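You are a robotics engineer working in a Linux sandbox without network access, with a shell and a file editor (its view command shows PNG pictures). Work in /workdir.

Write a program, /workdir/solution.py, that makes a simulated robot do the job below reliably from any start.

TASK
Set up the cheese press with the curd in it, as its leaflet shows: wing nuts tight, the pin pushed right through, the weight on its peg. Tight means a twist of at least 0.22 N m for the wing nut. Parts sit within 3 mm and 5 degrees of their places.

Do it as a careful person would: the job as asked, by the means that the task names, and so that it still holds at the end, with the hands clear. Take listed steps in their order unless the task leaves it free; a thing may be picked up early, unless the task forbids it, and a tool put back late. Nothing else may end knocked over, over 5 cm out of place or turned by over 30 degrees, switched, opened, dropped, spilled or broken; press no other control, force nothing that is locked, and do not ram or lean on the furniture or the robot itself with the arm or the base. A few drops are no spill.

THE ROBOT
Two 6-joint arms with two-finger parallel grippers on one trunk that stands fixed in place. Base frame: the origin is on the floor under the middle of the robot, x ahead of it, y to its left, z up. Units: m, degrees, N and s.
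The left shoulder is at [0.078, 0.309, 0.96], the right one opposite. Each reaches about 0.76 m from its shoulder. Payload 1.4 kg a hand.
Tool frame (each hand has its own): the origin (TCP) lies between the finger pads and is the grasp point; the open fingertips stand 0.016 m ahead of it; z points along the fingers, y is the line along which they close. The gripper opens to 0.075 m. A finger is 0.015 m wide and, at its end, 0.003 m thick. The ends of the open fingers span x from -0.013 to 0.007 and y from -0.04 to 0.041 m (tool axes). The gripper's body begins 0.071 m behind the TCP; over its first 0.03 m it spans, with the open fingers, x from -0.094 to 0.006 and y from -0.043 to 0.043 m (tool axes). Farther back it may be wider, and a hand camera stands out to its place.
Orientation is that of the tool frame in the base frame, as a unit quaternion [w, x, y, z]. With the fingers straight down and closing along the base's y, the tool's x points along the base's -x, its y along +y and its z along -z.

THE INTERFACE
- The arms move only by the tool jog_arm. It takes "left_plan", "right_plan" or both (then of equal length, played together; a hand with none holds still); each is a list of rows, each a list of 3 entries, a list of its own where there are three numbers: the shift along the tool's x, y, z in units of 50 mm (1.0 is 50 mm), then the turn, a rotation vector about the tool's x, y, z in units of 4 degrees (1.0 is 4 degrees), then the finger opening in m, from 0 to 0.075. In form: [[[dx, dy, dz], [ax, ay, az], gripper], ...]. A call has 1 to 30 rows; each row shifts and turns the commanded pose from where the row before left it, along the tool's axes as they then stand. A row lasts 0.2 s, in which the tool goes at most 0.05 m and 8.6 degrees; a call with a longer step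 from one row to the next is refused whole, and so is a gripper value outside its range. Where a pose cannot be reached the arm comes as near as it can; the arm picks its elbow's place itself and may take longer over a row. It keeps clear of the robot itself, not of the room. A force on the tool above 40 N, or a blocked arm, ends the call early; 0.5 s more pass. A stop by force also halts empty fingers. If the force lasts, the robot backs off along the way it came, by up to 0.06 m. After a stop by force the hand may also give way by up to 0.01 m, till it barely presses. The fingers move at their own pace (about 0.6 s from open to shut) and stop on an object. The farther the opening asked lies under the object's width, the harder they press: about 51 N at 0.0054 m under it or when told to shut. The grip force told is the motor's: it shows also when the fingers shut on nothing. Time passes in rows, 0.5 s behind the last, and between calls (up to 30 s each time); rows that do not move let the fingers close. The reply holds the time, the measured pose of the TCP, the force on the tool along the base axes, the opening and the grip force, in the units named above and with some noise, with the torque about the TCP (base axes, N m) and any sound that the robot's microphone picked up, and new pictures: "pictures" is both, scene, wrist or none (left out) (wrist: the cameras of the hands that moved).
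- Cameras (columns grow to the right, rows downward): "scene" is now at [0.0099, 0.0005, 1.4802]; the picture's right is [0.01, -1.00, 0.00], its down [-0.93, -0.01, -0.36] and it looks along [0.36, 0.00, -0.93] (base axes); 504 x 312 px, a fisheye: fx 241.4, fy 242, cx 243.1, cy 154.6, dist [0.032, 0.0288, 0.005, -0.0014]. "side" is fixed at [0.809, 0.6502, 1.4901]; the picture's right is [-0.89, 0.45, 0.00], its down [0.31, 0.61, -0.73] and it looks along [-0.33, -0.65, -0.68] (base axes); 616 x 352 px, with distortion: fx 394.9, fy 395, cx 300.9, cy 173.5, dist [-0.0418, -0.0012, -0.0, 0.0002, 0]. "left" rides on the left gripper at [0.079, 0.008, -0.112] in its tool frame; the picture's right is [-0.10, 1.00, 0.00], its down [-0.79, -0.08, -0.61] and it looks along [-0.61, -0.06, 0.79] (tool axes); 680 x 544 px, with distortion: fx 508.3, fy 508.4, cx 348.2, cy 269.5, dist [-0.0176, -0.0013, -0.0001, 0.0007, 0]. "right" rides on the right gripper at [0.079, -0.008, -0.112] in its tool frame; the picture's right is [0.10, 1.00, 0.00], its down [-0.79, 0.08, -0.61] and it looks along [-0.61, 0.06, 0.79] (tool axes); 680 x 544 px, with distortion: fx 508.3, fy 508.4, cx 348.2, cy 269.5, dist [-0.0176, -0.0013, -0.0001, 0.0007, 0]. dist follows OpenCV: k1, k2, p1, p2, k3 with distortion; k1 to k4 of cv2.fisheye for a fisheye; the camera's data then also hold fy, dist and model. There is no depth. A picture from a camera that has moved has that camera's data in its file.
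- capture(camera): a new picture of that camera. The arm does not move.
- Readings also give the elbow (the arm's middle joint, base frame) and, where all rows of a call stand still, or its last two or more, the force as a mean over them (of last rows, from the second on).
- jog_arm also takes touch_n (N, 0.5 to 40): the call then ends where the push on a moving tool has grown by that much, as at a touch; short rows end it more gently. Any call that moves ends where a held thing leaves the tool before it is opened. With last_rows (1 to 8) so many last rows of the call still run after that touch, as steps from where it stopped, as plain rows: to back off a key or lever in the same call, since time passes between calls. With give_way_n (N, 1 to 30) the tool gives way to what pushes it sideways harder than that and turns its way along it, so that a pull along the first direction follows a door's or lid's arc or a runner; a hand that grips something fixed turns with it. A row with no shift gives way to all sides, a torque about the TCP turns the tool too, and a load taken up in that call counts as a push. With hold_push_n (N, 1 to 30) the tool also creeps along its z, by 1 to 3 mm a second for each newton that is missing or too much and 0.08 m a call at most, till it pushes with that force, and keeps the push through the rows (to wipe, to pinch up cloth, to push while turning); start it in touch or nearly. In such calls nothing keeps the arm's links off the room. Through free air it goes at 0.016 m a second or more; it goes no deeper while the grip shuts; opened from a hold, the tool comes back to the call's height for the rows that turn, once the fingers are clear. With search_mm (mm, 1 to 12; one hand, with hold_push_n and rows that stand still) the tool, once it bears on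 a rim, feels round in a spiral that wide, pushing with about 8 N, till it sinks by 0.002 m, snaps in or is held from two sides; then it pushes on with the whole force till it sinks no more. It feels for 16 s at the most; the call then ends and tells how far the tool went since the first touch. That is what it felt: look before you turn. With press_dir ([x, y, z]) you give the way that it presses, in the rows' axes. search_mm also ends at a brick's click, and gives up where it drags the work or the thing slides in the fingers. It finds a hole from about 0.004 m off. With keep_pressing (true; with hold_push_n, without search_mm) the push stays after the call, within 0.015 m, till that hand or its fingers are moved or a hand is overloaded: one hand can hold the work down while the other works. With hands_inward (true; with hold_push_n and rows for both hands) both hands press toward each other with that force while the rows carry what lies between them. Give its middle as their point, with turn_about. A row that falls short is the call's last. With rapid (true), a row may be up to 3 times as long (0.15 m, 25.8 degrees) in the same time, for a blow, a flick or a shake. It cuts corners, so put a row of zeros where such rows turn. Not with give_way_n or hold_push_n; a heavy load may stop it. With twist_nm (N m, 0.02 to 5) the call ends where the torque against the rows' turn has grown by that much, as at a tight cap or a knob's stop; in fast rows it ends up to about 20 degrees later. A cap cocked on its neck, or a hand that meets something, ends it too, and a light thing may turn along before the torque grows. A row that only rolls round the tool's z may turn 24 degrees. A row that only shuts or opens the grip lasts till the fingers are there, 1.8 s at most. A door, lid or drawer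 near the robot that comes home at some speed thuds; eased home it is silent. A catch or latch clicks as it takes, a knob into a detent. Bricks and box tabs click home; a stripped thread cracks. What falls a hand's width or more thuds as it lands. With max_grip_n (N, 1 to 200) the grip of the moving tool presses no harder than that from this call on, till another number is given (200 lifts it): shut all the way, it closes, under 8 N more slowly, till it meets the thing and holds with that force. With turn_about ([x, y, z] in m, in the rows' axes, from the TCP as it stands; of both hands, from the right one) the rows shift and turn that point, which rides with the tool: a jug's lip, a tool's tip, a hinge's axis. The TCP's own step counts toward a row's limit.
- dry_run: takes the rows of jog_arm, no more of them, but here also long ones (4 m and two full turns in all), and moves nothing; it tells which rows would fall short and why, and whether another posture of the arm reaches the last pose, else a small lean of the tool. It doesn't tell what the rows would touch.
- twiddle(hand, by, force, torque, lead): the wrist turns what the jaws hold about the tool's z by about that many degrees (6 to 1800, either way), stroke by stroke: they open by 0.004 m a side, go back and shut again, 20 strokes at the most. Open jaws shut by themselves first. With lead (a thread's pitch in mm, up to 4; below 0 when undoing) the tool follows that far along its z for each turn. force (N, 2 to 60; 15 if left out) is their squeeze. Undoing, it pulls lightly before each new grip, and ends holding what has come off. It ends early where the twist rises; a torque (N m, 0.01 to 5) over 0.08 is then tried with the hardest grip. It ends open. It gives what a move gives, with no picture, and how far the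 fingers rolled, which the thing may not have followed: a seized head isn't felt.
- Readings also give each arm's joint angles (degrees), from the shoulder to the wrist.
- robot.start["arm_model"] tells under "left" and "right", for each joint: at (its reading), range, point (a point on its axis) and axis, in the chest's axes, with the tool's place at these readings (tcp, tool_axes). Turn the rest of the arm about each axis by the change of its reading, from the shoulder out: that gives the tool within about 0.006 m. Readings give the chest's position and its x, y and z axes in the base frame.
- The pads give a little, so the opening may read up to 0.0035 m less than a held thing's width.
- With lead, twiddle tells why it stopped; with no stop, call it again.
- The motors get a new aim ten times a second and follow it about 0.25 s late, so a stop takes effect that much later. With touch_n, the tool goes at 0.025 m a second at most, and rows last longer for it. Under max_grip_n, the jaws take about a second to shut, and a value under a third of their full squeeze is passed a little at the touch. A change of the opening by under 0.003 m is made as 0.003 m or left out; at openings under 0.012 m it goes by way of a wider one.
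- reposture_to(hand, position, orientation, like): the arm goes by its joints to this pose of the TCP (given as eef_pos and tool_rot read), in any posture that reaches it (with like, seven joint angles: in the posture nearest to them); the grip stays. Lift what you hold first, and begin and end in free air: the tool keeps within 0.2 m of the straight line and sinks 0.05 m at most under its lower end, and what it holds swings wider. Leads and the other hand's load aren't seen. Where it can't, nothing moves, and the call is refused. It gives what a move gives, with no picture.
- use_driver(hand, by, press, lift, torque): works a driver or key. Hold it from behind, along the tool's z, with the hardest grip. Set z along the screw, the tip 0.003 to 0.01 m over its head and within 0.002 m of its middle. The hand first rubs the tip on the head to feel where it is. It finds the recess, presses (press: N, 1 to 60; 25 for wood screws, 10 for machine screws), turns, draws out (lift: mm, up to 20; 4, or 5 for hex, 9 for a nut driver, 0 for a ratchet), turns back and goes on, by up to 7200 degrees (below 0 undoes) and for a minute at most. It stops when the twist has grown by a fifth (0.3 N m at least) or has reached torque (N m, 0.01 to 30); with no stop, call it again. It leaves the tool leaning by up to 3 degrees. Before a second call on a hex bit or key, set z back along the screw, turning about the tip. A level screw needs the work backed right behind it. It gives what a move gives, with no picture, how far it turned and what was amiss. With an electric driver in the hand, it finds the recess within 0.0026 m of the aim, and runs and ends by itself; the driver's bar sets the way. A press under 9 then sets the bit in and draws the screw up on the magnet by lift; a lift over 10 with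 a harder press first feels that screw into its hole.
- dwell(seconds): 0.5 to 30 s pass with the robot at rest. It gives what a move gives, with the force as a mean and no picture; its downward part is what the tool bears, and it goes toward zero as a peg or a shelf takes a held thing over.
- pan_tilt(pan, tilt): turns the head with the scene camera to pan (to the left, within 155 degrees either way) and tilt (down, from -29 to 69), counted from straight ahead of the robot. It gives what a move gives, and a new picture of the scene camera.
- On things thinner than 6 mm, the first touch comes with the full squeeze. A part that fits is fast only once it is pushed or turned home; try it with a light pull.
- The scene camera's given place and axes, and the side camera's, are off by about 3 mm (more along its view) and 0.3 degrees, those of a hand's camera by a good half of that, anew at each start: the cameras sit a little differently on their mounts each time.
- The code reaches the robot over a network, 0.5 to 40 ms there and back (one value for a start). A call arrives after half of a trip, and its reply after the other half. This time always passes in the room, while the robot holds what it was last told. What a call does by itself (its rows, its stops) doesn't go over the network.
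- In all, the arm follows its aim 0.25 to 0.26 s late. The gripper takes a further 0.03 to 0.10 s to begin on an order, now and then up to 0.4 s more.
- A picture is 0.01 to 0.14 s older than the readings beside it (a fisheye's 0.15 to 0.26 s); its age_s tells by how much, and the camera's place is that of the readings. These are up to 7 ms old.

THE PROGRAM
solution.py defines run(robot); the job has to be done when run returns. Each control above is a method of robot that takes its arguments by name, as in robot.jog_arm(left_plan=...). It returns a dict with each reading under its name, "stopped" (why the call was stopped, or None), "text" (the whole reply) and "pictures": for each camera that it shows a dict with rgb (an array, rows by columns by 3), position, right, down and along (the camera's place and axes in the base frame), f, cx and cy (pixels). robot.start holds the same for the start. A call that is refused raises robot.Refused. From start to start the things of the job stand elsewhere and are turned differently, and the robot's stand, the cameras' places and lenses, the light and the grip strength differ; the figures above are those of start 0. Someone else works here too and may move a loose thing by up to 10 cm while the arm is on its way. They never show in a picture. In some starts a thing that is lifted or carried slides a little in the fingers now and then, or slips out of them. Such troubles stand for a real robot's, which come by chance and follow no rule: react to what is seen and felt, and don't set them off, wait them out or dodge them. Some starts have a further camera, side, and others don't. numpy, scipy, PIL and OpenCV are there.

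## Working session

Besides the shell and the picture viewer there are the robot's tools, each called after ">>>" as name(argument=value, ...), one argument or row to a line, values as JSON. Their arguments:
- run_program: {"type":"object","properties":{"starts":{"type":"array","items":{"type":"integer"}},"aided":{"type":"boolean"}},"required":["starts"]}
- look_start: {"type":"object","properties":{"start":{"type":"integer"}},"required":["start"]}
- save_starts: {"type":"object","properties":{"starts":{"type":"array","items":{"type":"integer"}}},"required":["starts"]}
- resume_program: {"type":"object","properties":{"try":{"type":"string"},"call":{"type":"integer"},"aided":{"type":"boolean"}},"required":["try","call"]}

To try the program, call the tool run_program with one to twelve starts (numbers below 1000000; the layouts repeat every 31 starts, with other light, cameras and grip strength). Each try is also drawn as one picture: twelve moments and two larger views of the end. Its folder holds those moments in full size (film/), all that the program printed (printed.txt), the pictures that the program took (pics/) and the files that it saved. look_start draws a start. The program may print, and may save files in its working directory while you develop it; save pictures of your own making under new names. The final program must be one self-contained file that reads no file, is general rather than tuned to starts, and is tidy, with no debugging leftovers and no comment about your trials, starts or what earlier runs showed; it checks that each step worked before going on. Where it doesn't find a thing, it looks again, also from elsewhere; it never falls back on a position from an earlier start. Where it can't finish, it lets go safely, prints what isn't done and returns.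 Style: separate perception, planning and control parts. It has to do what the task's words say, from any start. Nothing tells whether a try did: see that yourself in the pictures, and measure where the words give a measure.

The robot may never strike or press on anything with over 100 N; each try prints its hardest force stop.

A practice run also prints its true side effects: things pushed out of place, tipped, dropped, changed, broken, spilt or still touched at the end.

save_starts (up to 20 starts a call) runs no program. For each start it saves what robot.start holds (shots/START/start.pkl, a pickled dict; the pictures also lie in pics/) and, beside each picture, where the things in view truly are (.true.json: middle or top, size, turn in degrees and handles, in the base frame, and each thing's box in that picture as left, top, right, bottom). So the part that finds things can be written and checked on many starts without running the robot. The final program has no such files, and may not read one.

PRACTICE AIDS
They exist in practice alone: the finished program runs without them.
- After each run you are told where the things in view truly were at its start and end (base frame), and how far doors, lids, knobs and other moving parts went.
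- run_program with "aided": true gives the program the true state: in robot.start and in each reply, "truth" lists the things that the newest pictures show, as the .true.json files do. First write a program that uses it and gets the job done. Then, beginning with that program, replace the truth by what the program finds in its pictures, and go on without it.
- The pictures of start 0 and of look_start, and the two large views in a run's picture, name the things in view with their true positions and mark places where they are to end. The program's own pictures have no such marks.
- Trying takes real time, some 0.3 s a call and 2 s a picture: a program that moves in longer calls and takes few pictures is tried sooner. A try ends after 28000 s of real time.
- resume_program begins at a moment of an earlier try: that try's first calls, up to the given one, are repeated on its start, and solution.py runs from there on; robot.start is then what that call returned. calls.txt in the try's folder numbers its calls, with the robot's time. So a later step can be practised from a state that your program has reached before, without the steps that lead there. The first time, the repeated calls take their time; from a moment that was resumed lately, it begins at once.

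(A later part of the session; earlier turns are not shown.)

>>> resume_program(
  try="034_start2",
  call=1183,
)

```text
start 2: the program ran to its end; ended at 2356 s after 124 calls; force stops 0; side effects: press pin is still touched; picture: runs/044_start2/film.png
truly, at the start (base frame, m): cheese press base middle [0.475, 0.031, 0.817], turned 2.0 degrees; whey dish middle [0.524, 0.464, 0.758], turned 95.0 degrees; cheese mould middle [0.442, 0.224, 0.776], turned -3.0 degrees; cheese curd middle [0.389, 0.327, 0.77], turned -45.0 degrees; round follower middle [0.28, 0.191, 0.763], turned -31.0 degrees; press pillar middle [0.369, 0.4, 0.796], turned -106.0 degrees; press pillar middle [0.279, 0.333, 0.796], turned -66.0 degrees; press bridge middle [0.536, -0.339, 0.78], turned 92.0 degrees; press plunger middle [0.597, 0.189, 0.769], turned 9.0 degrees; press lever middle [0.605, -0.324, 0.769], turned 79.0 degrees; pivot pin middle [0.316, -0.29, 0.754], turned -75.0 degrees; iron weight middle [0.326, -0.423, 0.764], turned 152.0 degrees; wing nut middle [0.457, -0.232, 0.759], turned 20.0 degrees; wing nut middle [0.445, -0.376, 0.759], turned -7.0 degrees; curd board middle [0.431, 0.321, 0.753], turned -87.0 degrees; lever board middle [0.472, -0.322, 0.745], turned -88.0 degrees
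truly, at the end (base frame, m): cheese press base middle [0.371, 0.076, 0.817], turned 6.0 degrees; whey dish middle [0.336, 0.075, 0.777], turned 42.0 degrees; cheese mould middle [0.335, 0.076, 0.798], turned -46.0 degrees; round follower middle [0.336, 0.075, 0.828], turned -41.0 degrees; press pillar middle [0.423, 0.082, 0.814], turned -145.0 degrees; press pillar middle [0.248, 0.063, 0.814], turned -132.0 degrees; press bridge middle [0.336, 0.072, 0.89], turned 6.0 degrees; press plunger middle [0.335, 0.072, 0.87], turned 31.0 degrees; press lever middle [0.406, 0.076, 0.915], turned 4.0 degrees; pivot pin middle [0.302, 0.02, 0.908], turned 7.0 degrees; iron weight middle [0.326, -0.423, 0.764], turned 152.0 degrees; wing nut middle [0.249, 0.063, 0.885], turned 135.0 degrees; wing nut middle [0.424, 0.082, 0.885], turned -109.0 degrees; curd board middle [0.431, 0.321, 0.753], turned -87.0 degrees; lever board middle [0.472, -0.322, 0.745], turned -88.0 degrees
an [-0.2  0.6] base [0.1 0.1 6.7] y -2.7
2151 0 hover v3 p tip [ 1.9 -1.9  0.4] lean [ 0.2 -0.2] base [0.  0.1 6.7] y 3.0
2156   touch v4 p tip [2.1 0.4 5. ] lean [-0.3 -1.1] base [-0.9 -0.2  6.7] y 8.5
2162   scrub v5 p tip [2.3 0.3 3.4] lean [ 0.1 -1.2] base [-1.5 -0.5  6.6] y 11.3
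2169   scrub v6 p tip [0.3 0.4 2.6] lean [-0.3  0.1] base [-1.4 -0.4  6.7] y 11.4
2176   scrub v7 p tip [1.  0.3 2.4] lean [-0.1  0.3] base [-1.4 -0.5  6.7] y 11.5
2183 1 hover v9 p tip [-1.9 -1.4 -1.1] lean [0.7 0.4] base [0.  0.1 6.6] y 3.9
2188   touch v11  tip [1.  0.2 4.7] lean [-0.2 -0.8] base [-0.6 -0.   6.6] y 7.8
2196   scrub v13  tip [3.1 0.3 4.3] lean [ 0.1 -1.8] base [-1.7 -0.4  6.6] y 11.6
2205   scrub v14  tip [1.5 0.2 3.8] lean [-0.2 -0.1] base [-1.6 -0.4  6.6] y 11.9
2212   scrub v15  tip [1.3 0.2 3.1] lean [-0.1  0. ] base [-1.6 -0.4  6.5] y 12.1
2224 2 hover v17  tip [-0.5 -2.   1.2] lean [0.6 0.2] base [-0.1  0.2  6.5] y 3.8
2228   touch v18  tip [1.8 2.5 6.2] lean [ 0.2 -1.2] base [-0.9 -0.4  6.7] y 11.0
2235   scrub v19  tip [2.1 2.2 4.6] lean [ 0.2 -0.9] base [-1.2 -0.5  6.8] y 11.9
2242   scrub v20  tip [-0.8  0.4  2.9] lean [-0.3 -0.8] base [-1.5 -0.5  6.5] y 11.8
2249   scrub v21  tip [-0.1  0.3  2.5] lean [-0.2  0.3] base [-1.5 -0.3  6.5] y 12.2
2258 3 hover v23  tip [ 0.5 -2.7  1.2] lean [0.3 0. ] base [0.  0.2 6.4] y 3.5
2263   touch v24  tip [3.2 2.3 8.1] lean [ 0.1 -1.1] base [-0.6 -0.3  6.7] y 10.6
2269   scrub v25  tip [0.5 0.4 2.3] lean [-0.1 -1.5] base [-1.6 -0.4  6.4] y 11.8
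2276   scrub v26  tip [-0.6  0.3  3.4] lean [-0. -0.] base [-1.5 -0.4  6.4] y 12.3
2283   scrub v27  tip [-0.4  0.4  2.8] lean [-0.1  0.1] base [-1.5 -0.4  6.4] y 12.5
2290 4 hover v29  tip [-2.1 -2.1 -0.8] lean [0.1 0.1] base [0.1 0.2 6.3] y 4.1
2295   touch v30  tip [1.6 0.4 4.7] lean [-0.2 -1.3] base [-0.9 -0.2  6.4] y 9.9
2302   scrub v31  tip [1.3 0.1 5. ] lean [ 0.2 -1.3] base [-1.5 -0.4  6.3] y 12.6
2308   scrub v32  tip [-0.7  0.3  4.5] lean [-0.2 -0. ] base [-1.5 -0.4  6.2] y 12.9
2315   scrub v33  tip [0.5 0.1 4.4] lean [ 0.1 -0.1] base [-1.6 -0.4  6.2] y 12.9
2327 5 hover v35  tip [ 1.  -1.4  0.4] lean [0.4 0.2] base [-0.1  0.1  6.2] y 5.5
2332   touch v36  tip [2.4 0.4 3.9] lean [-0.3 -0.7] base [-0.6  0.   6.2] y 9.7
2338   scrub v37  tip [3.  0.3 2. ] lean [-0.1 -1.6] base [-1.5 -0.4  6.1] y 13.1
2345   scrub v38  tip [0.1 0.4 1.8] lean [-0.1 -0.1] base [-1.4 -0.4  6.2] y 13.4
2352   scrub v39  tip [0.8 0.4 1.7] lean [-0.1 -0. ] base [-1.4 -0.4  6.1] y 13.5
```

```bash
cd /workdir; python - <<'EOF'
import sys; sys.path.insert(0,'/workdir/dev')
from ed import *
cut('dev/x_pin2.py','    def circle(','','''    rig.grip(arm, 0, 8)
    for trial in range(14):
        stroke = Stroke(arm.chain, d.tool(0.034), -d.way(), tip[None], 0.012)
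        tool = d.tool(0.034)
        if trial == 0:
            for _ in range(2): rig.stroke(arm, stroke, tool, 0.008); state('rehearse')
        ends = arm.reaching(np.array([stroke.before(tool, 0.012), stroke.before(tool, -0.005)]))
        rig.send({arm: arm.stroke_rows(*ends)}); lift = state(f'{trial} peck')
        rig.advance(arm, d.way() * 0.016); H.measure(d)
''')
EOF
./build.sh dev/harness.py dev/x_pin2.py; export OMP_NUM_THREADS=1 OPENBLAS_NUM_THREADS=1; python dev/dry.py /workdir/runs/034_start2/ck_2132.9_pinhover.pkl
```

```text
--- 2: t 2196 cpu 0 done 11
```

>>> resume_program(
  try="034_start2",
  call=1183,
)

```text
start 2: the program ran to its end; ended at 2227 s after 100 calls; force stops 0; side effects: press pin is still touched; picture: runs/045_start2/film.png
truly, at the start (base frame, m): cheese press base middle [0.475, 0.031, 0.817], turned 2.0 degrees; whey dish middle [0.524, 0.464, 0.758], turned 95.0 degrees; cheese mould middle [0.442, 0.224, 0.776], turned -3.0 degrees; cheese curd middle [0.389, 0.327, 0.77], turned -45.0 degrees; round follower middle [0.28, 0.191, 0.763], turned -31.0 degrees; press pillar middle [0.369, 0.4, 0.796], turned -106.0 degrees; press pillar middle [0.279, 0.333, 0.796], turned -66.0 degrees; press bridge middle [0.536, -0.339, 0.78], turned 92.0 degrees; press plunger middle [0.597, 0.189, 0.769], turned 9.0 degrees; press lever middle [0.605, -0.324, 0.769], turned 79.0 degrees; pivot pin middle [0.316, -0.29, 0.754], turned -75.0 degrees; iron weight middle [0.326, -0.423, 0.764], turned 152.0 degrees; wing nut middle [0.457, -0.232, 0.759], turned 20.0 degrees; wing nut middle [0.445, -0.376, 0.759], turned -7.0 degrees; curd board middle [0.431, 0.321, 0.753], turned -87.0 degrees; lever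 board middle [0.472, -0.322, 0.745], turned -88.0 degrees
truly, at the end (base frame, m): cheese press base middle [0.372, 0.074, 0.817], turned 7.0 degrees; whey dish middle [0.337, 0.072, 0.777], turned 42.0 degrees; cheese mould middle [0.336, 0.073, 0.798], turned -45.0 degrees; round follower middle [0.337, 0.073, 0.828], turned -40.0 degrees; press pillar middle [0.424, 0.081, 0.814], turned -144.0 degrees; press pillar middle [0.249, 0.06, 0.814], turned -132.0 degrees; press bridge middle [0.336, 0.07, 0.89], turned 7.0 degrees; press plunger middle [0.336, 0.07, 0.87], turned 32.0 degrees; press lever middle [0.406, 0.075, 0.915], turned 5.0 degrees; pivot pin middle [0.306, 0.015, 0.91], turned 7.0 degrees; iron weight middle [0.326, -0.423, 0.764], turned 152.0 degrees; wing nut middle [0.25, 0.06, 0.885], turned 136.0 degrees; wing nut middle [0.424, 0.08, 0.885], turned -108.0 degrees; curd board middle [0.431, 0.321, 0.753], turned -87.0 degrees; lever board middle [0.472, -0.322, 0.745], turned -88.0 degrees
resume /workdir/runs/034_start2/ck_2132.9_pinhover.pkl 2132.9 off 0.2 mm
2142 free v1 p tip [-1.9 -7.1 -2.9] lean [-0.3  0.7] base [0.1 0.1 6.6] y -2.3
2142 free v2 p tip [-1.9 -7.  -2.8] lean [-0.2  0.7] base [0.2 0.2 6.6] y -2.4
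2147 rehearse v3 p tip [ 1.  -5.7  3.2] lean [-0.2 -0.9] base [0.  0.1 6.7] y -0.4
2150 rehearse v4 p tip [-0.2 -5.5  0.3] lean [ 0.  -0.7] base [0.1 0.1 6.7] y -0.4
2153 0 peck v5 p tip [3.  0.9 0.7] lean [-0.7 -0.8] base [-1.2 -0.7  6.7] y 10.7
2158 1 peck v7 p tip [1.3 3.3 0. ] lean [ 0.2 -0.1] base [-0.9 -0.7  6.9] y 11.6
2164 2 peck v9 p tip [1.2 3.7 0.1] lean [ 0.2 -0.1] base [-0.9 -0.8  6.9] y 12.1
2169 3 peck v11  tip [1.5 4.1 0.2] lean [ 0.2 -0. ] base [-0.7 -0.8  6.8] y 12.2
2175 4 peck v13  tip [1.5 3.  0.2] lean [ 0.  -0.1] base [-0.9 -0.7  6.8] y 12.0
2180 5 peck v15  tip [ 1.7  2.8 -0.9] lean [ 0.1 -0.5] base [-1.  -0.8  6.8] y 11.8
2186 6 peck v17  tip [ 1.1  3.  -0.4] lean [-0.  -0.2] base [-0.9 -0.8  6.7] y 12.0
2191 7 peck v19  tip [ 1.1  3.2 -0.1] lean [-0.  -0.2] base [-0.9 -0.7  6.9] y 12.5
2197 8 peck v21  tip [ 1.3  2.5 -0.4] lean [0.  0.1] base [-0.9 -0.6  6.9] y 11.7
2202 9 peck v23  tip [1.4 3.4 0.6] lean [-0.2  0.2] base [-0.8 -0.9  6.8] y 12.3
2208 10 peck v25  tip [ 1.   3.2 -0.3] lean [ 0.3 -0.1] base [-1.  -0.7  6.8] y 12.5
2213 11 peck v27  tip [1.4 3.1 0.4] lean [ 0.1 -0.1] base [-0.9 -0.8  6.8] y 12.4
2219 12 peck v29  tip [ 3.   1.8 -0.3] lean [-0.4  0.2] base [-1.  -0.7  6.8] y 11.3
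2224 13 peck v31  tip [1.4 2.9 0.4] lean [0.  0.1] base [-0.9 -0.9  6.7] y 12.2
```

```bash
cd /workdir; export OMP_NUM_THREADS=1; cat > tmp/pinv.py <<'EOF'
import sys; sys.path.insert(0,'/workdir/dev')
from hlib import *
import viz, hv
ims=[]
for a in sys.argv[2:]:
    n,_,w=a.partition(':'); r=sys.argv[1]
    sc,views,free,seen,_=hv.get(r,n); b=sc.all('bridge')[0]; pin=sc.all('pin')[0]
    v=[v for v in views if (v.camera.parent==pin.parent)!=('o' in w)][0]
    ims.append(viz.overlay(v,sc.press()+[pin] if 'd' in w else [],sc.things,None if 'w' in w else carry(b.pose(),np.array([-35,-20,50.4])*MM),0.02,400,label=f'{r} {n}',dots='d' in w))
    ims[-1]=np.clip((ims[-1]/255.)**0.7*290,0,255).astype(np.uint8)
viz.sheet(ims,3)
EOF
python tmp/pinv.py 045 5:d 7:d 11:d 15:d 11:dw 11:dwo
```

```text
(no output)
```

View /workdir/tmp/a.png

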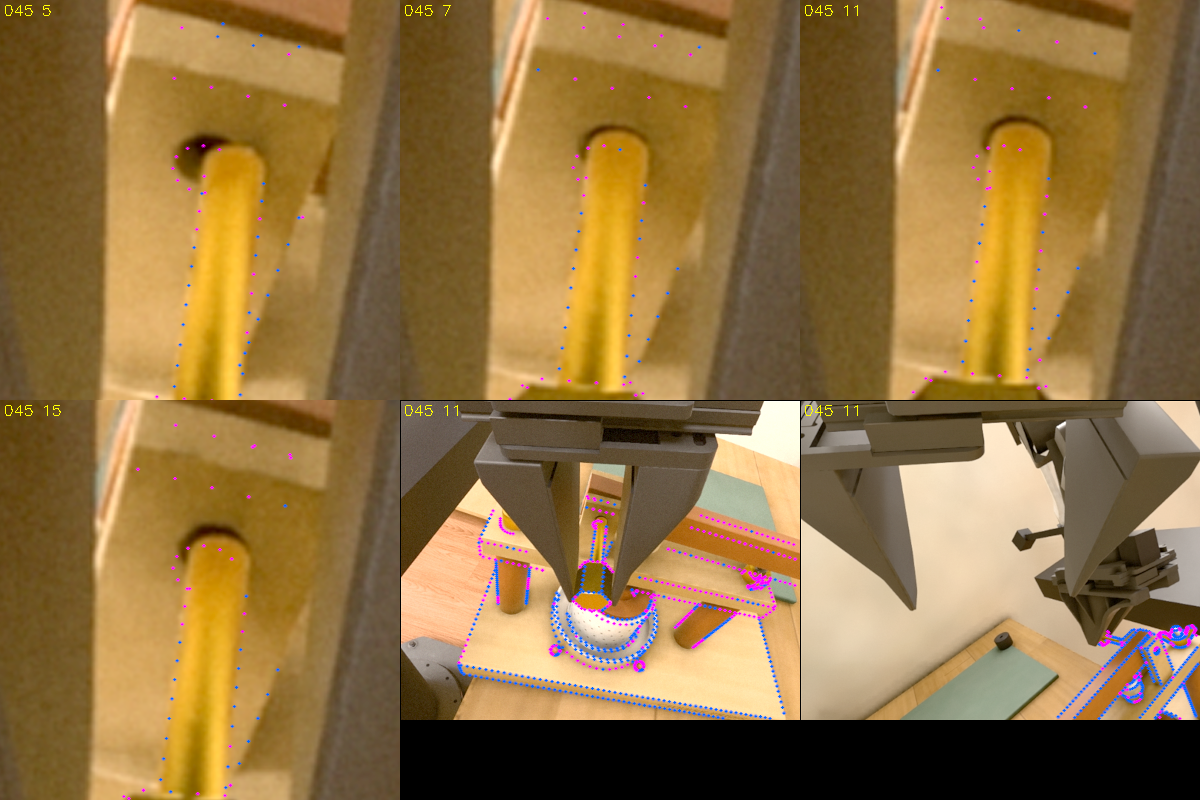

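```bash
cd /workdir; python - <<'EOF'
import sys; sys.path.insert(0,'/workdir/dev')
from ed import *
cut('dev/x_pin2.py','    rig.grip(arm, 0, 8)','','''    rig.grip(arm, 0, 8)
    flat = base.pose(); rock = flat @ turn(np.array([-1.6, -0.3, 0]) * DEG); tool = d.tool(0.034); way = d.way()
    def guess(P): base.assume(P, spread_of([8, 8, 1], [1.5, 1.5, 3]), None, (0, 0, 0))
    stroke = Stroke(arm.chain, tool, -way, tip[None], 0.012)
    for _ in range(2): rig.stroke(arm, stroke, tool, 0.008)
    for trial, up in enumerate([0, 0.4, 0.8, 1.2, 1.6, 2.0, 0.6, 0.3]):
        T = shift(Z * up * MM) @ tool
        rig.send({arm: arm.stroke_rows(*arm.reaching(np.array([stroke.before(T, 0.012), stroke.before(T, -0.005)])))}); guess(rock); lift = state(f'{up} peck')
        if trial < 7: rig.advance(arm, way * 0.016)
    for push in (1, 2, 3, 4, 5):
        rig.hum({arm: arm.centres(np.array([d.tool(lift)] * 14), -way * push, tip)}); lift = state(f'{push} N')
''')
EOF
./build.sh dev/harness.py dev/x_pin2.py; export OMP_NUM_THREADS=1 OPENBLAS_NUM_THREADS=1; python dev/dry.py /workdir/runs/034_start2/ck_2132.9_pinhover.pkl
```

```text
--- 2: t 2190 cpu 0 done 11
```

>>> resume_program(
  try="034_start2",
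  call=1183,
)

```text
start 2: the program ran to its end; ended at 2206 s after 58 calls; force stops 0; side effects: press pin is still touched; picture: runs/046_start2/film.png
truly, at the start (base frame, m): cheese press base middle [0.475, 0.031, 0.817], turned 2.0 degrees; whey dish middle [0.524, 0.464, 0.758], turned 95.0 degrees; cheese mould middle [0.442, 0.224, 0.776], turned -3.0 degrees; cheese curd middle [0.389, 0.327, 0.77], turned -45.0 degrees; round follower middle [0.28, 0.191, 0.763], turned -31.0 degrees; press pillar middle [0.369, 0.4, 0.796], turned -106.0 degrees; press pillar middle [0.279, 0.333, 0.796], turned -66.0 degrees; press bridge middle [0.536, -0.339, 0.78], turned 92.0 degrees; press plunger middle [0.597, 0.189, 0.769], turned 9.0 degrees; press lever middle [0.605, -0.324, 0.769], turned 79.0 degrees; pivot pin middle [0.316, -0.29, 0.754], turned -75.0 degrees; iron weight middle [0.326, -0.423, 0.764], turned 152.0 degrees; wing nut middle [0.457, -0.232, 0.759], turned 20.0 degrees; wing nut middle [0.445, -0.376, 0.759], turned -7.0 degrees; curd board middle [0.431, 0.321, 0.753], turned -87.0 degrees; lever board middle [0.472, -0.322, 0.745], turned -88.0 degrees
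truly, at the end (base frame, m): cheese press base middle [0.37, 0.077, 0.818], turned 6.0 degrees; whey dish middle [0.336, 0.074, 0.777], turned 42.0 degrees; cheese mould middle [0.335, 0.075, 0.798], turned -45.0 degrees; round follower middle [0.336, 0.076, 0.828], turned -40.0 degrees; press pillar middle [0.423, 0.083, 0.815], turned -144.0 degrees; press pillar middle [0.248, 0.062, 0.813], turned -132.0 degrees; press bridge middle [0.334, 0.074, 0.89], turned 6.0 degrees; press plunger middle [0.334, 0.074, 0.87], turned 32.0 degrees; press lever middle [0.403, 0.08, 0.916], turned 5.0 degrees; pivot pin middle [0.303, 0.037, 0.908], turned 7.0 degrees; iron weight middle [0.326, -0.423, 0.764], turned 152.0 degrees; wing nut middle [0.247, 0.065, 0.884], turned 136.0 degrees; wing nut middle [0.422, 0.084, 0.885], turned -108.0 degrees; curd board middle [0.431, 0.321, 0.753], turned -87.0 degrees; lever board middle [0.472, -0.322, 0.745], turned -88.0 degrees
resume /workdir/runs/034_start2/ck_2132.9_pinhover.pkl 2132.9 off 0.2 mm
2142 free v1 p tip [-1.9 -7.1 -2.9] lean [-0.3  0.7] base [0.1 0.1 6.6] y -2.3
2142 free v2 p tip [-1.9 -7.  -2.8] lean [-0.2  0.7] base [0.2 0.2 6.6] y -2.4
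2151 0 peck v3 p tip [1.9 0.3 0. ] lean [-0.1 -1.2] base [-1.6 -0.6  6.8] y 10.7
2156 0.4 peck v4 p tip [ 0.7  1.2 -0.6] lean [ 0.  -1.3] base [-1.5 -0.5  6.8] y 11.5
2161 0.8 peck v5 p tip [1.8 0.4 1.2] lean [ 0.  -1.4] base [-1.5 -0.6  6.7] y 10.7
2165 1.2 peck v6 p tip [1.9 0.3 0.7] lean [-0.1 -1.1] base [-1.5 -0.6  6.7] y 11.0
2170 1.6 peck v7 p tip [1.7 0.4 0.1] lean [-0.1 -1. ] base [-1.5 -0.5  6.7] y 11.2
2175 2.0 peck v8 p tip [1.8 0.4 0.7] lean [ 0.1 -1.2] base [-1.6 -0.5  6.7] y 11.0
2180 0.6 peck v9 p tip [ 0.3  1.5 -1.8] lean [ 0.1 -1.1] base [-1.5 -0.5  6.8] y 12.0
2184 0.3 peck v10  tip [ 0.4  1.4 -1.5] lean [ 0.  -1.2] base [-1.5 -0.6  6.7] y 12.1
2189 1 N v11  tip [ 0.6  1.7 -3.1] lean [0.2 0.4] base [-1.5 -0.5  6.7] y 12.8
2193 2 N v12  tip [ 0.5  2.5 -2.9] lean [0.  0.3] base [-1.5 -0.5  6.7] y 13.8
2197 3 N v13  tip [ 0.5  3.3 -3.2] lean [0.1 0.2] base [-1.5 -0.4  6.7] y 15.4
2202 4 N v14  tip [ 0.4  5.4 -3.1] lean [0.3 0. ] base [-1.3 -0.3  6.7] y 17.3
2206 5 N v15  tip [ 0.4  9.1 -3.1] lean [ 0.3 -0.5] base [-1.3 -0.3  6.7] y 21.4
```

```bash
cd /workdir; export OMP_NUM_THREADS=1; cat tmp/truth.py | head -30; ls tmp/j | tr '\n' ' '; cat dev/x_cache.py; cat tmp/pair.py | head -30; python - <<'EOF'
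import sys; sys.path[:0]=['dev','tmp']
from hlib import *
import viz
ims=[]
for s in range(31):
    p=f'tmp/j/survey_start{s}/ck.pkl'
    if not os.path.exists(p): continue
    job=undump(p)[0]; sc=job.scene
    im=np.full((215,330,3),255,np.uint8); px=lambda P:(np.c_[165-P[:,1]*260,215-(P[:,0]-0.03)*260]).round().astype(np.int32)
    cv2.line(im,*map(tuple,px(np.array([[sc.table.near,.7],[sc.table.near,sc.table.right]])).tolist()),(0,0,0))
    for h in (0.3,-0.3):
        for r,c in((0.44,(255,200,200)),(0.51,(255,230,230))): cv2.circle(im,tuple(px(np.array([[.06,h]]))[0].tolist()),int(r*260),c)
    for P in sc.table.leaflets: cv2.polylines(im,[cv2.convexHull(px(carry(P,LEAFLET.corners)))],True,(160,160,160))
    for t in sc.things:
        cv2.polylines(im,[cv2.convexHull(px(carry(t.pose(),t.shape.sparse)))],True,{'board':(0,160,0),'base':(0,100,200),'pin':(255,0,255),'lever':(0,0,255)}.get(t.kind,(60,60,60)))
    for i,q in enumerate(px(rod_tops(sc.all('base')[0].pose()))): cv2.circle(im,tuple(q.tolist()),2,(0,0,255),-1)
    cv2.putText(im,str(s),(3,210),0,.5,(0,0,0)); ims.append(im)
viz.sheet(ims,5)
EOF
```

```text
import json,glob,sys
def load(s):
    out={}
    for c in ['scene','side','left','right']:
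        try: t=json.load(open(f'shots/{s}/pics/000_{c}.true.json'))['things']
        except: continue
        for x in t:
            k=(x['name'],tuple(x['centre']))
            out.setdefault(k,x)
    return list(out.values())
if __name__=='__main__':
  for s in map(int,sys.argv[1:]):
    print('--',s)
    for x in load(s):
        print(' ',x['name'],x['centre'],x['size'],x['yaw'],x['tilt'],x['foot_top_z'],{k:v for k,v in x.items() if k not in('name','centre','size','yaw','tilt','foot_top_z','box')})
base_start0 base_start1 base_start11 base_start12 base_start14 base_start15 base_start16 base_start18 base_start19 base_start2 base_start20 base_start21 base_start26 base_start27 base_start28 base_start29 base_start3 base_start30 base_start4 base_start5 base_start6 base_start7 base_start8 base_start9 survey_start0 survey_start1 survey_start11 survey_start12 survey_start14 survey_start15 survey_start16 survey_start18 survey_start19 survey_start2 survey_start20 survey_start21 survey_start26 survey_start27 survey_start28 survey_start29 survey_start3 survey_start30 survey_start4 survey_start5 survey_start6 survey_start7 survey_start8 survey_start9 def run(robot):
    job, label, extra = begin(robot)
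    dump((job, 'survey', {}), f'/workdir/tmp/j/survey_start{robot.n}/ck.pkl')
    job.bring_base(); job.hands.park(); job.rig.reading = {k: v for k, v in job.rig.reading.items() if k != 'pictures'}
    dump((job, 'base', {}), f'/workdir/tmp/j/base_start{robot.n}/ck.pkl')
    b = job.scene.all('base')[0].pose(); print(b[:2, 3] / MM, rotation_vector(b)[2] / DEG // 1, 'near', job.scene.table.near // MM, end=' ')
import sys; sys.path[:0]=['/workdir/dev']
from hlib import *
import hlib
def assembled(s,upto=11):
    job,_,_=undump(f'/workdir/tmp/j/base_start{s}/ck.pkl'); sc=job.scene; job.seats=seats()
    for seat in job.seats[:upto]:
        t=next((t for t in sc.all(seat.kind) if t.parent is None),None)
        if t is None: t=Thing(seat.kind,np.eye(4),FREE); sc.things.append(t)
        t.assume(seat.pose,FREE,sc.all(seat.host)[0]); seat.thing=t
    return job
ALL=[0,1,2,3,5,6,7,8,9,11,12,14,15,16,18,19,20,21,26,27,28,29,30]
if __name__=='__main__':
  LP=[Pinch((x,0,13),Y,14,8) for x in (50,80,105)]+[Pinch((LEVER_PEG,0,31),rotation(Z*a*DEG)@X,8,6) for a in (0,30,60,120,150)]+[Pinch((x,0,11),Z,22,6) for x in (60,80)]
  for s in ALL:
    job=assembled(s); sc=job.scene; post=job.rig.postures(); seat=job.seats[11]; br=sc.all('bridge')[0]; lv=sc.all('lever')[0]; out=[]
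    for A in HANDS:
        B=other_than(A); goal=goal_of(seat,br.pose()); pinch=PINCHES['pin'][0]
        sp=Space(sc,A,post,sc.all('pin'),sc.press()); c=goal.table(sp,pinch.holds[:24],pinch.width); r,k=np.nonzero(c<14)
        if not len(r): continue
        tools=goal.poses[k]@pinch.holds[r]; qa=[sp.chain.solve(shift(goal.stroke*f)@tools) for f in (0,0.7)]; ca=c[r,k]
        sb=Space(sc,B,post,sc.all('pin'),sc.press())
        for grp in (LP[:3],LP[3:8],LP[8:]):
            tk=np.vstack([p.takes for p in grp]); cb=pick_costs(sb,lv.pose()[None],tk,grp[0].opening)[:,0]; i=np.flatnonzero(cb<14)
            if not len(i): out.append('-'); continue
            qb=sb.chain.solve(lv.pose()@tk[i]); gap=np.minimum(*[sp.chain.apart(q,sb.chain,qb) for q in qa])
            tot=ca[:,None]+cb[i]+np.interp(gap,[0,.02,.04,.07],[50,10,3,0]); a,b=np.unravel_index(tot.argmin(),tot.shape)
            out.append(f'{A[0]} {ca[a]:.0f}({ca.min():.0f})+{cb[i][b]:.0f} g{gap[a,b]/MM:.0f} h{r[a]*15}')
    print(s,int(rotation_vector(br.pose())[2]/DEG),' | '.join(out))
```

View /workdir/tmp/a.png

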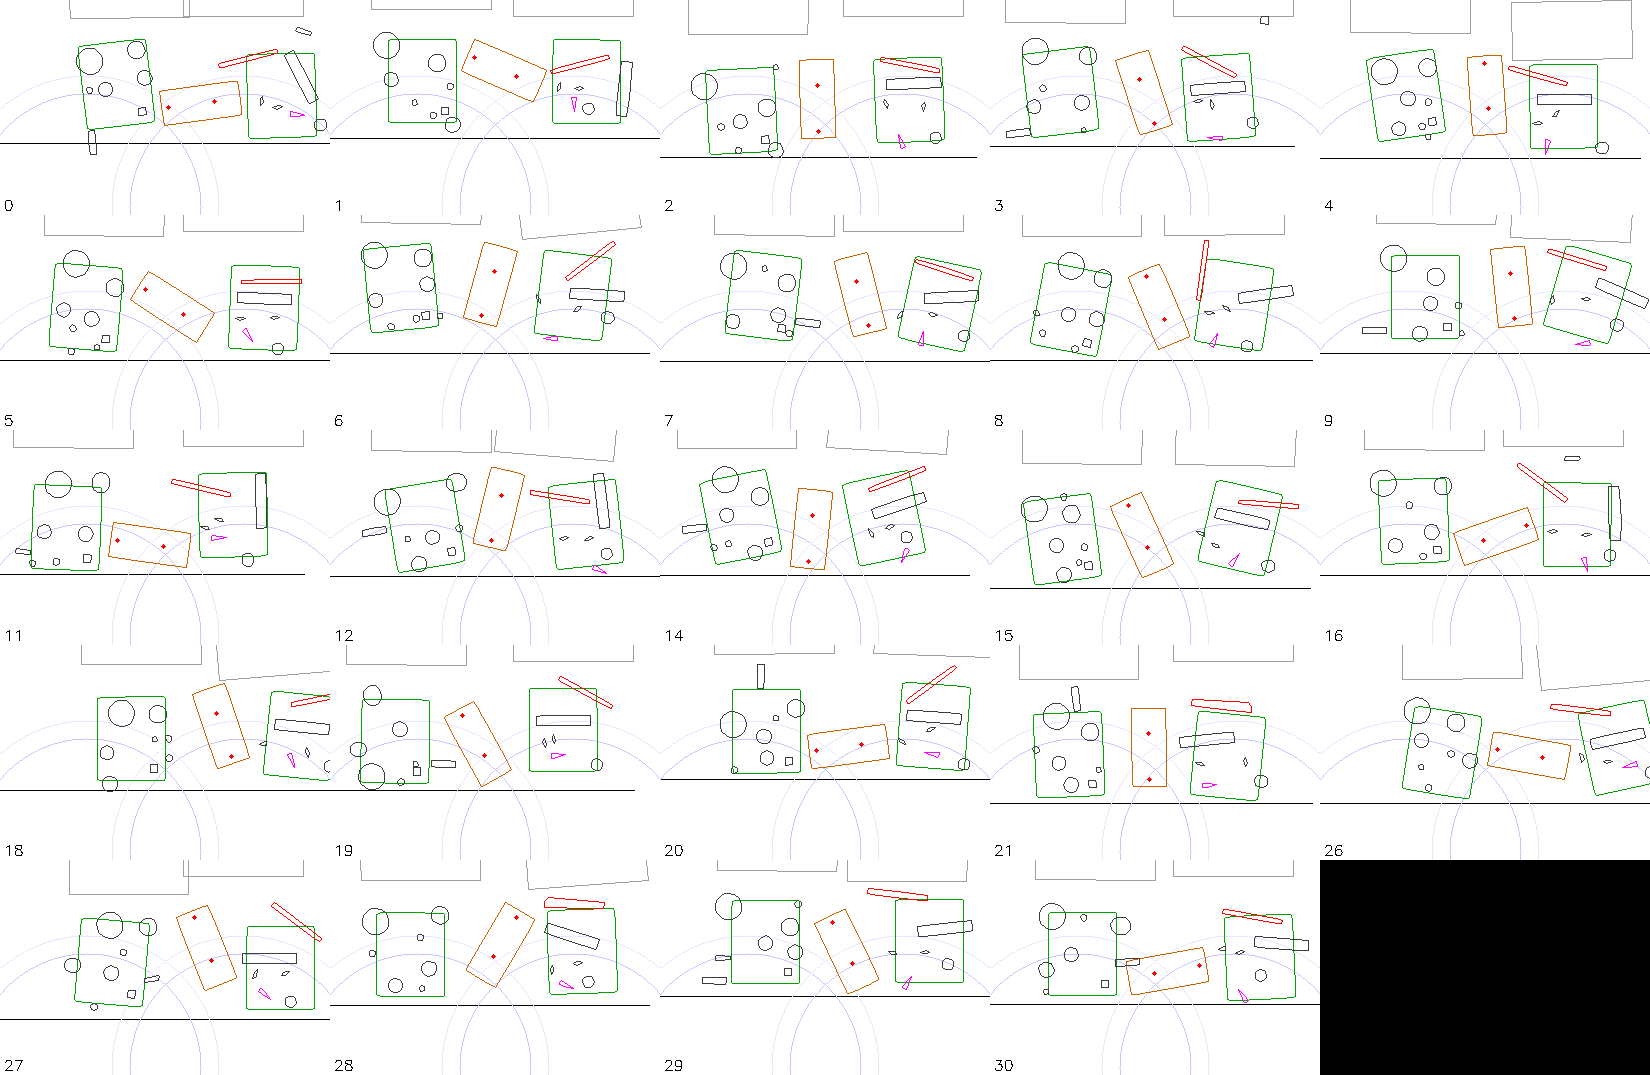

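```bash
cd /workdir; python - <<'EOF'
import sys; sys.path.insert(0,'/workdir/dev')
from ed import *
cut('dev/x_pin2.py','    for trial, up in','','''    def off(): return carry(inverse(bridge.pose()) @ pin.pose(rig.postures()), d.seat.foci[0]) - np.array([-35, -15.5, 50.4]) * MM
    T = tool
    for trial in range(10):
        rig.send({arm: arm.stroke_rows(*arm.reaching(np.array([stroke.before(T, 0.012), stroke.before(T, -0.005)])))}); guess(rock); lift = state(f'{trial} peck')
        if off()[1] > MM and norm(off()[::2]) < 0.8 * MM: break
        T = shift(-0.6 * spin(bridge.pose(), off() * [1, 0, 1])) @ T
        rig.advance(arm, way * 0.016)
    trim = np.zeros(3)
    for push in (1, 1, 2, 2, 3, 3, 4, -1, -2, 1, 2, 3, 4, 5, 5, 6, 6, 7):
        q = arm.posture.read
        rig.hum({arm: arm.centres(np.array([shift(trim) @ d.tool(lift)] * 16), -way * push, tip)}, 1.1); lift = state(f'{push} N')
        trim -= 0.6 * spin(bridge.pose(), off() * [1, 0, 1] + Z * 2.5 * MM * (push > 4))
''')
EOF
./build.sh dev/harness.py dev/x_pin2.py; export OMP_NUM_THREADS=1 OPENBLAS_NUM_THREADS=1; python dev/dry.py /workdir/runs/034_start2/ck_2132.9_pinhover.pkl
```

```text
Traceback (most recent call last):
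  File "/workdir/dev/dry.py", line 39, in dry
    try: G['run'](robot)
         ~~~~~~~~^^^^^^^
  File "solution.py", line 2675, in run
    rig.hum({arm: arm.centres(np.array([shift(trim) @ d.tool(lift)] * 16), -way * push, tip)}, 1.1); lift = state(f'{push} N')
                  ~~~~~~~~~~~^^^^^^^^^^^^^^^^^^^^^^^^^^^^^^^^^^^^^^^^^^^^^^^^^^^^^^^^^^^^^^^
  File "solution.py", line 2039, in centres
    for joints, tool, force in zip(self.reaching(tools), tools, forces)])
                                   ~~~~~~~~~~~~~^^^^^^^
  File "solution.py", line 1986, in reaching
    raise Trouble(f"the {self.hand} arm does not reach")
sol.Trouble: the right arm does not reach

--- 2: t 2214 cpu 0 done 11
```

>>> resume_program(
  try="034_start2",
  call=1183,
)

```text
start 2: the program crashed; ended at 2252 s after 82 calls; force stops 0; side effects: press pin is still touched; picture: runs/047_start2/film.png
truly, at the start (base frame, m): cheese press base middle [0.475, 0.031, 0.817], turned 2.0 degrees; whey dish middle [0.524, 0.464, 0.758], turned 95.0 degrees; cheese mould middle [0.442, 0.224, 0.776], turned -3.0 degrees; cheese curd middle [0.389, 0.327, 0.77], turned -45.0 degrees; round follower middle [0.28, 0.191, 0.763], turned -31.0 degrees; press pillar middle [0.369, 0.4, 0.796], turned -106.0 degrees; press pillar middle [0.279, 0.333, 0.796], turned -66.0 degrees; press bridge middle [0.536, -0.339, 0.78], turned 92.0 degrees; press plunger middle [0.597, 0.189, 0.769], turned 9.0 degrees; press lever middle [0.605, -0.324, 0.769], turned 79.0 degrees; pivot pin middle [0.316, -0.29, 0.754], turned -75.0 degrees; iron weight middle [0.326, -0.423, 0.764], turned 152.0 degrees; wing nut middle [0.457, -0.232, 0.759], turned 20.0 degrees; wing nut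 middle [0.445, -0.376, 0.759], turned -7.0 degrees; curd board middle [0.431, 0.321, 0.753], turned -87.0 degrees; lever board middle [0.472, -0.322, 0.745], turned -88.0 degrees
truly, at the end (base frame, m): cheese press base middle [0.362, 0.102, 0.816], turned -5.0 degrees; whey dish middle [0.328, 0.108, 0.775], turned 31.0 degrees; cheese mould middle [0.327, 0.109, 0.796], turned -57.0 degrees; round follower middle [0.328, 0.108, 0.826], turned -52.0 degrees; press pillar middle [0.415, 0.098, 0.813], turned -156.0 degrees; press pillar middle [0.239, 0.112, 0.811], turned -143.0 degrees; press bridge middle [0.326, 0.105, 0.888], turned -5.0 degrees; press plunger middle [0.326, 0.105, 0.868], turned 20.0 degrees; press lever middle [0.395, 0.099, 0.914], turned -5.0 degrees; pivot pin middle [0.291, 0.074, 0.909], turned 3.0 degrees; iron weight middle [0.326, -0.423, 0.764], turned 152.0 degrees; wing nut middle [0.239, 0.113, 0.882], turned 124.0 degrees; wing nut middle [0.414, 0.098, 0.884], turned -119.0 degrees; curd board middle [0.431, 0.321, 0.753], turned -87.0 degrees
lean [-0.2 -1. ] base [-1.6 -0.6  6.8] y 11.4
2161 2 peck v5 p tip [-0.3  1.8 -0.8] lean [-0.3 -0.8] base [-1.5 -0.5  6.7] y 12.0
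2165 3 peck v6 p tip [1.2 0.7 0.1] lean [-0.1 -0.8] base [-1.6 -0.6  6.7] y 11.2
2170 4 peck v7 p tip [0.2 0.5 1. ] lean [-0.1 -0.9] base [-1.5 -0.6  6.8] y 11.1
2175 5 peck v8 p tip [ 0.2  1.5 -0.6] lean [-0.2 -0.8] base [-1.6 -0.5  6.8] y 12.0
2179 1 N v9 p tip [ 0.4  1.9 -1.9] lean [0.1 0.2] base [-1.4 -0.5  6.7] y 12.9
2184 1 N v10  tip [ 0.3  2.4 -1.4] lean [-0.1  0. ] base [-1.5 -0.5  6.7] y 13.3
2189 2 N v11  tip [ 0.1  3.2 -1.1] lean [-0.   0.1] base [-1.5 -0.5  6.7] y 14.3
2194 2 N v12  tip [ 0.   3.9 -0.4] lean [-0.1  0.2] base [-1.4 -0.5  6.8] y 14.9
2198 3 N v13  tip [ 0.   5.2 -0.1] lean [-0.  0.] base [-1.4 -0.3  6.7] y 16.2
2203 3 N v14  tip [-0.2  5.5  0.3] lean [-0.   0.2] base [-1.4 -0.2  6.8] y 16.9
2208 4 N v15  tip [-0.4  8.3  0.7] lean [-0.1  0. ] base [-1.4 -0.2  6.7] y 19.5
2213 -1 N v16  tip [-0.4  8.1  0.6] lean [-0.5  1.6] base [-0.9 -0.1  6.7] y 16.4
2218 -2 N v17  tip [-0.4  7.6  0.3] lean [-0.4  2. ] base [-0.   0.2  6.6] y 12.8
2222 1 N v18  tip [-0.3  7.7  0.6] lean [ 0.3 -1.6] base [-1.2 -0.4  6.6] y 16.8
2227 2 N v19  tip [ 0.1  7.7 -0.2] lean [ 0.1 -0.3] base [-1.5 -0.4  6.7] y 18.9
2232 3 N v20  tip [ 0.1  8.2 -0.2] lean [-0.   0.3] base [-1.4 -0.3  6.7] y 19.7
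2236 4 N v21  tip [-0.1  9.3 -0. ] lean [-0.  0.] base [-1.4 -0.3  6.7] y 21.2
2241 5 N v23  tip [-0.5  9.5  0.2] lean [ 4.5 -2. ] base [-1.4 -0.4  3.1] y 33.9
2248 5 N v25  tip [-16.7   2.6  -6. ] lean [ 5.2 -3.1] base [-2.4  1.9 -1.2] y 45.7
Traceback (most recent call last):
  File "solution.py", line 2675, in run
    rig.hum({arm: arm.centres(np.array([shift(trim) @ d.tool(lift)] * 16), -way * push, tip)}, 1.1); lift = state(f'{push} N')
    ~~~~~~~^^^^^^^^^^^^^^^^^^^^^^^^^^^^^^^^^^^^^^^^^^^^^^^^^^^^^^^^^^^^^^^^^^^^^^^^^^^^^^^^^^^^^^^^
  File "solution.py", line 2113, in hum
    self.send({arm: arm.hum_rows(commands[beats], sizes[beats]) for arm, commands in centres.items()})
    ~~~~~~~~~^^^^^^^^^^^^^^^^^^^^^^^^^^^^^^^^^^^^^^^^^^^^^^^^^^^^^^^^^^^^^^^^^^^^^^^^^^^^^^^^^^^^^^^^^
  File "solution.py", line 2096, in send
    raise Trouble(f"a move was stopped: {reason}")
<run_path>.Trouble: a move was stopped: out of reach
```

```bash
cd /workdir; python - <<'EOF'
import sys; sys.path.insert(0,'/workdir/dev')
from ed import *
cut('dev/x_pin2.py','    for push in (1, 1, 2','','''    rig.grip(arm, 0, 15)
    for push in (1, 1, 2, 2, 2, -1, -2, -2, 2, 2):
        angles = 14 * DEG * np.interp(np.arange(1, 25), [0, 3, 9, 15, 21, 24], [0, 1, -1, 1, -1, 0])
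        tools = turn(way * angles[:, None], d.pose(lift)[:3, 3]) @ d.tool(lift); path = arm.reaching(tools)
        rig.send({arm: arm.glide_rows(path, [arm.exerting(q, -way * push, d.pose(lift)[:3, 3]) for q in path])}); lift = state(f'{push} N twist')
''')
EOF
./build.sh dev/harness.py dev/x_pin2.py; export OMP_NUM_THREADS=1 OPENBLAS_NUM_THREADS=1; python - <<'EOF'
import sys; sys.path[:0]=['dev','tmp']
from hlib import *
job,_,ex=undump('runs/034_start2/ck_2132.9_pinhover.pkl'); d=ex['d']; H=job.hands; sc=job.scene; arm,helper=H.arms['right'],H.arms['left']; lever=sc.all('lever')[0]
qa=arm.chain.solve(np.array([d.tool(0.03),d.tool(0.0)]))
post=dict(job.rig.postures()); post['right']=Posture(arm.limb,H.PARK,0,WIDE_OPEN)
sp=Space(sc,'left',post,sc.all('pin'),sc.press())
for x in (-68,-55,-40,-20,0):
    p=Pinch((x,0,13),Y,14,8); c=pick_costs(sp,lever.pose()[None],p.takes,p.opening)[:,0]; i=np.flatnonzero(c<14)
    g=helper.chain.apart(helper.chain.solve(lever.pose()@p.takes[i]),arm.chain,qa)
    print(x,[(int(k),round(c[k]),*(g[n]/MM).round().astype(int).tolist()) for n,k in enumerate(i)])
EOF
```

```text
-68 [(26, 4, -73, -72), (27, 2, -60, -62), (28, 1, -57, -58), (29, 1, -42, -38), (30, 3, -58, -54)]
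-55 [(26, 3, -61, -63), (27, 1, -59, -66), (28, 1, -44, -47), (29, 1, -39, -40), (30, 3, -61, -56)]
-40 [(26, 3, -53, -58), (27, 1, -49, -63), (28, 1, -44, -47), (29, 1, -48, -45), (30, 4, -51, -48)]
-20 [(27, 1, -32, -53), (28, 1, -55, -62), (29, 1, -47, -46)]
0 [(27, 1, -35, -51), (28, 1, -48, -52), (29, 1, -51, -55)]
```

>>> resume_program(
  try="034_start2",
  call=1183,
)

```text
start 2: the program ran to its end; ended at 2216 s after 46 calls; force stops 0; side effects: press pin is still touched; picture: runs/048_start2/film.png
truly, at the start (base frame, m): cheese press base middle [0.475, 0.031, 0.817], turned 2.0 degrees; whey dish middle [0.524, 0.464, 0.758], turned 95.0 degrees; cheese mould middle [0.442, 0.224, 0.776], turned -3.0 degrees; cheese curd middle [0.389, 0.327, 0.77], turned -45.0 degrees; round follower middle [0.28, 0.191, 0.763], turned -31.0 degrees; press pillar middle [0.369, 0.4, 0.796], turned -106.0 degrees; press pillar middle [0.279, 0.333, 0.796], turned -66.0 degrees; press bridge middle [0.536, -0.339, 0.78], turned 92.0 degrees; press plunger middle [0.597, 0.189, 0.769], turned 9.0 degrees; press lever middle [0.605, -0.324, 0.769], turned 79.0 degrees; pivot pin middle [0.316, -0.29, 0.754], turned -75.0 degrees; iron weight middle [0.326, -0.423, 0.764], turned 152.0 degrees; wing nut middle [0.457, -0.232, 0.759], turned 20.0 degrees; wing nut middle [0.445, -0.376, 0.759], turned -7.0 degrees; curd board middle [0.431, 0.321, 0.753], turned -87.0 degrees; lever board middle [0.472, -0.322, 0.745], turned -88.0 degrees
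truly, at the end (base frame, m): cheese press base middle [0.371, 0.076, 0.818], turned 7.0 degrees; whey dish middle [0.336, 0.074, 0.777], turned 42.0 degrees; cheese mould middle [0.336, 0.075, 0.798], turned -45.0 degrees; round follower middle [0.336, 0.075, 0.828], turned -40.0 degrees; press pillar middle [0.423, 0.083, 0.815], turned -144.0 degrees; press pillar middle [0.248, 0.062, 0.813], turned -132.0 degrees; press bridge middle [0.334, 0.074, 0.89], turned 7.0 degrees; press plunger middle [0.334, 0.074, 0.87], turned 32.0 degrees; press lever middle [0.402, 0.082, 0.916], turned 6.0 degrees; pivot pin middle [0.304, 0.034, 0.91], turned 7.0 degrees; iron weight middle [0.326, -0.423, 0.764], turned 152.0 degrees; wing nut middle [0.247, 0.064, 0.884], turned 136.0 degrees; wing nut middle [0.422, 0.084, 0.885], turned -108.0 degrees; curd board middle [0.431, 0.321, 0.753], turned -87.0 degrees; lever board middle [0.472, -0.322, 0.745], turned -88.0 degrees
resume /workdir/runs/034_start2/ck_2132.9_pinhover.pkl 2132.9 off 0.2 mm
2142 free v1 p tip [-1.4 -7.4 -2.8] lean [-0.3  0.6] base [0.1 0.  6.6] y -2.5
2142 free v2 p tip [-1.4 -7.4 -2.6] lean [-0.3  0.3] base [0.  0.  6.7] y -2.5
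2151 0 peck v3 p tip [ 0.3  1.5 -0.5] lean [-0. -1.] base [-1.6 -0.6  6.8] y 11.8
2159 1 N twist v4 p tip [-0.2  3.  -0.5] lean [0.  0.1] base [-1.5 -0.5  6.7] y 13.3
2165 1 N twist v5 p tip [-0.   4.1 -0.6] lean [-0.   0.4] base [-1.4 -0.5  6.7] y 14.3
2171 2 N twist v6 p tip [ 0.1  5.9 -0.7] lean [-0.1 -0. ] base [-1.5 -0.5  6.8] y 16.2
2178 2 N twist v7 p tip [ 0.   7.9 -0.8] lean [ 0.  -0.1] base [-1.5 -0.4  6.7] y 18.3
2184 2 N twist v8 p tip [ 0.   9.3 -0.7] lean [ 0.2 -0.2] base [-1.5 -0.4  6.7] y 19.6
2190 -1 N twist v9 p tip [ 0.   9.2 -1.2] lean [-0.5  2.4] base [-0.1  0.3  6.7] y 14.8
2197 -2 N twist v10  tip [ 0.   7.3 -1.2] lean [-0.1  0.5] base [-0.2  0.4  6.7] y 12.3
2203 -2 N twist v11  tip [ 0.1  5.1 -1. ] lean [-0.4  0.5] base [-0.1  0.3  6.7] y 9.7
2210 2 N twist v12  tip [0.6 6.4 0.2] lean [ 0.3 -2. ] base [-1.2 -0.6  6.7] y 15.5
2216 2 N twist v13  tip [ 0.   7.2 -0.9] lean [ 0.4 -0.6] base [-1.5 -0.4  6.7] y 17.6
```

```bash
cd /workdir; python - <<'EOF'
import sys; sys.path.insert(0,'/workdir/dev')
from ed import *
cut('dev/x_pin2.py','    for push in (1, 1, 2','','''    def twist_rows(push, low=0):
        angles = 20 * DEG * np.interp(np.arange(1, 25), [0, 3, 9, 15, 21, 24], [0, 1, -1, 1, -1, 0]); P = d.pose(lift)
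        lean = turn(np.cross(Z, d.way()) * low * DEG, carry(P, -Z * 0.032))
        path = arm.reaching(lean @ turn(d.way() * angles[:, None], P[:3, 3]) @ d.tool(lift))
        return arm.glide_rows(path, [arm.exerting(q, -d.way() * push, P[:3, 3]) for q in path])
    def lev():
        L = inverse(bridge.pose()) @ lever.pose(rig.postures())
        loud('      hole', carry(L, np.array([-103, 0, 11]) * MM) / MM - [-35, 0, 50.4], 'peg', carry(L, np.array([97, 0, 11]) * MM) / MM - [165, 0, 50.4])
    try:
        for low in (0, 0, 0, 3, 5, 7):
            rig.send({arm: twist_rows(2.5, low)}); lift = state(f'low {low}'); lev()
            if lift < 0.025: break
        if lift > 0.025:
            rig.send({arm: twist_rows(0)})
            rest = shift(X * lever.local()[0, 3] - X * 0.068 + Y * lever.local()[1, 3]) @ turn(Y * 2.75 * DEG, np.array([9, 0, 39]) * MM) @ job.seats[10].pose
            lever.assume(rest, spread_of([2, 1, 0.1], [0.3, 0.03, 1]), bridge, np.array([-103, 0, 11]) * MM)
            pinch = PINCHES['lever'][6]
            sp = H.space(helper, close=sc.press(), later=arm.chain.solve(np.array([d.tool(0)])))
            c = pick_costs(sp, lever.pose()[None], pinch.takes, pinch.opening)[:, 0]; i = np.argmin(c); loud('take', i, c[i])
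            take = Take(c[i], helper.hand, pinch, pinch.takes[i], pinch.holds[i])
            H.reach_for(helper, lever, take); lev()
            tool = helper.tool(); rig.grip(helper, 0, 10); take.attach(lever, tool, helper.gap); lever.error.spread = spread_of(0.6, 0.2)
            sc.follow([rig.look(helper.hand)], [lever]); lev()
            def level(x): return bridge.pose() @ job.seats[10].pose @ shift(X * np.array(x)[..., None] - Z * MM) @ turn(-Y * 1.2 * DEG, lever.pivot) @ inverse(lever.local())
            for k in range(4):
                rig.settle(helper, level(0)); lev(); rows = twist_rows(2.5); n = min(len(rows), 29) - 1
                sweep = helper.hum_rows(helper.centres(level(np.sin(np.linspace(0, 2 * np.pi, n)) * k * MM)), np.minimum(0.9, 0.45 + 0.11 * np.arange(n)[::-1]))
                rig.send({arm: rows, helper: sweep}); lift = state(f'both {k}'); lev()
                if lift < 0.025: break
            lever.assume(job.seats[10].pose, spread_of(1, 1), bridge); H.let_go(helper)
        for k in range(12):
            last = lift; rig.send({arm: twist_rows(2.5)}); lift = state('on')
            if lift > last - 0.2 * MM and (k > 3 or lift > 0.025): break
        checkpoint('pin2', d=d, hand=arm.hand)
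    except Trouble as e:
        loud('TROUBLE', e, job.rig.reading.get('text', '')[:150])
''')
EOF
./build.sh dev/harness.py dev/x_pin2.py; export OMP_NUM_THREADS=1 OPENBLAS_NUM_THREADS=1; python dev/dry.py /workdir/runs/034_start2/ck_2132.9_pinhover.pkl
```

```text
TROUBLE the right arm does not reach t: 2132.9
left_eef_pos: [0.427, 0.1598, 1.0896]
left_tool_rot: [0.379, 0.801, 0.444, -0.13]
left_wrist_force: 
--- 2: t 2157 cpu 0 done 11
```

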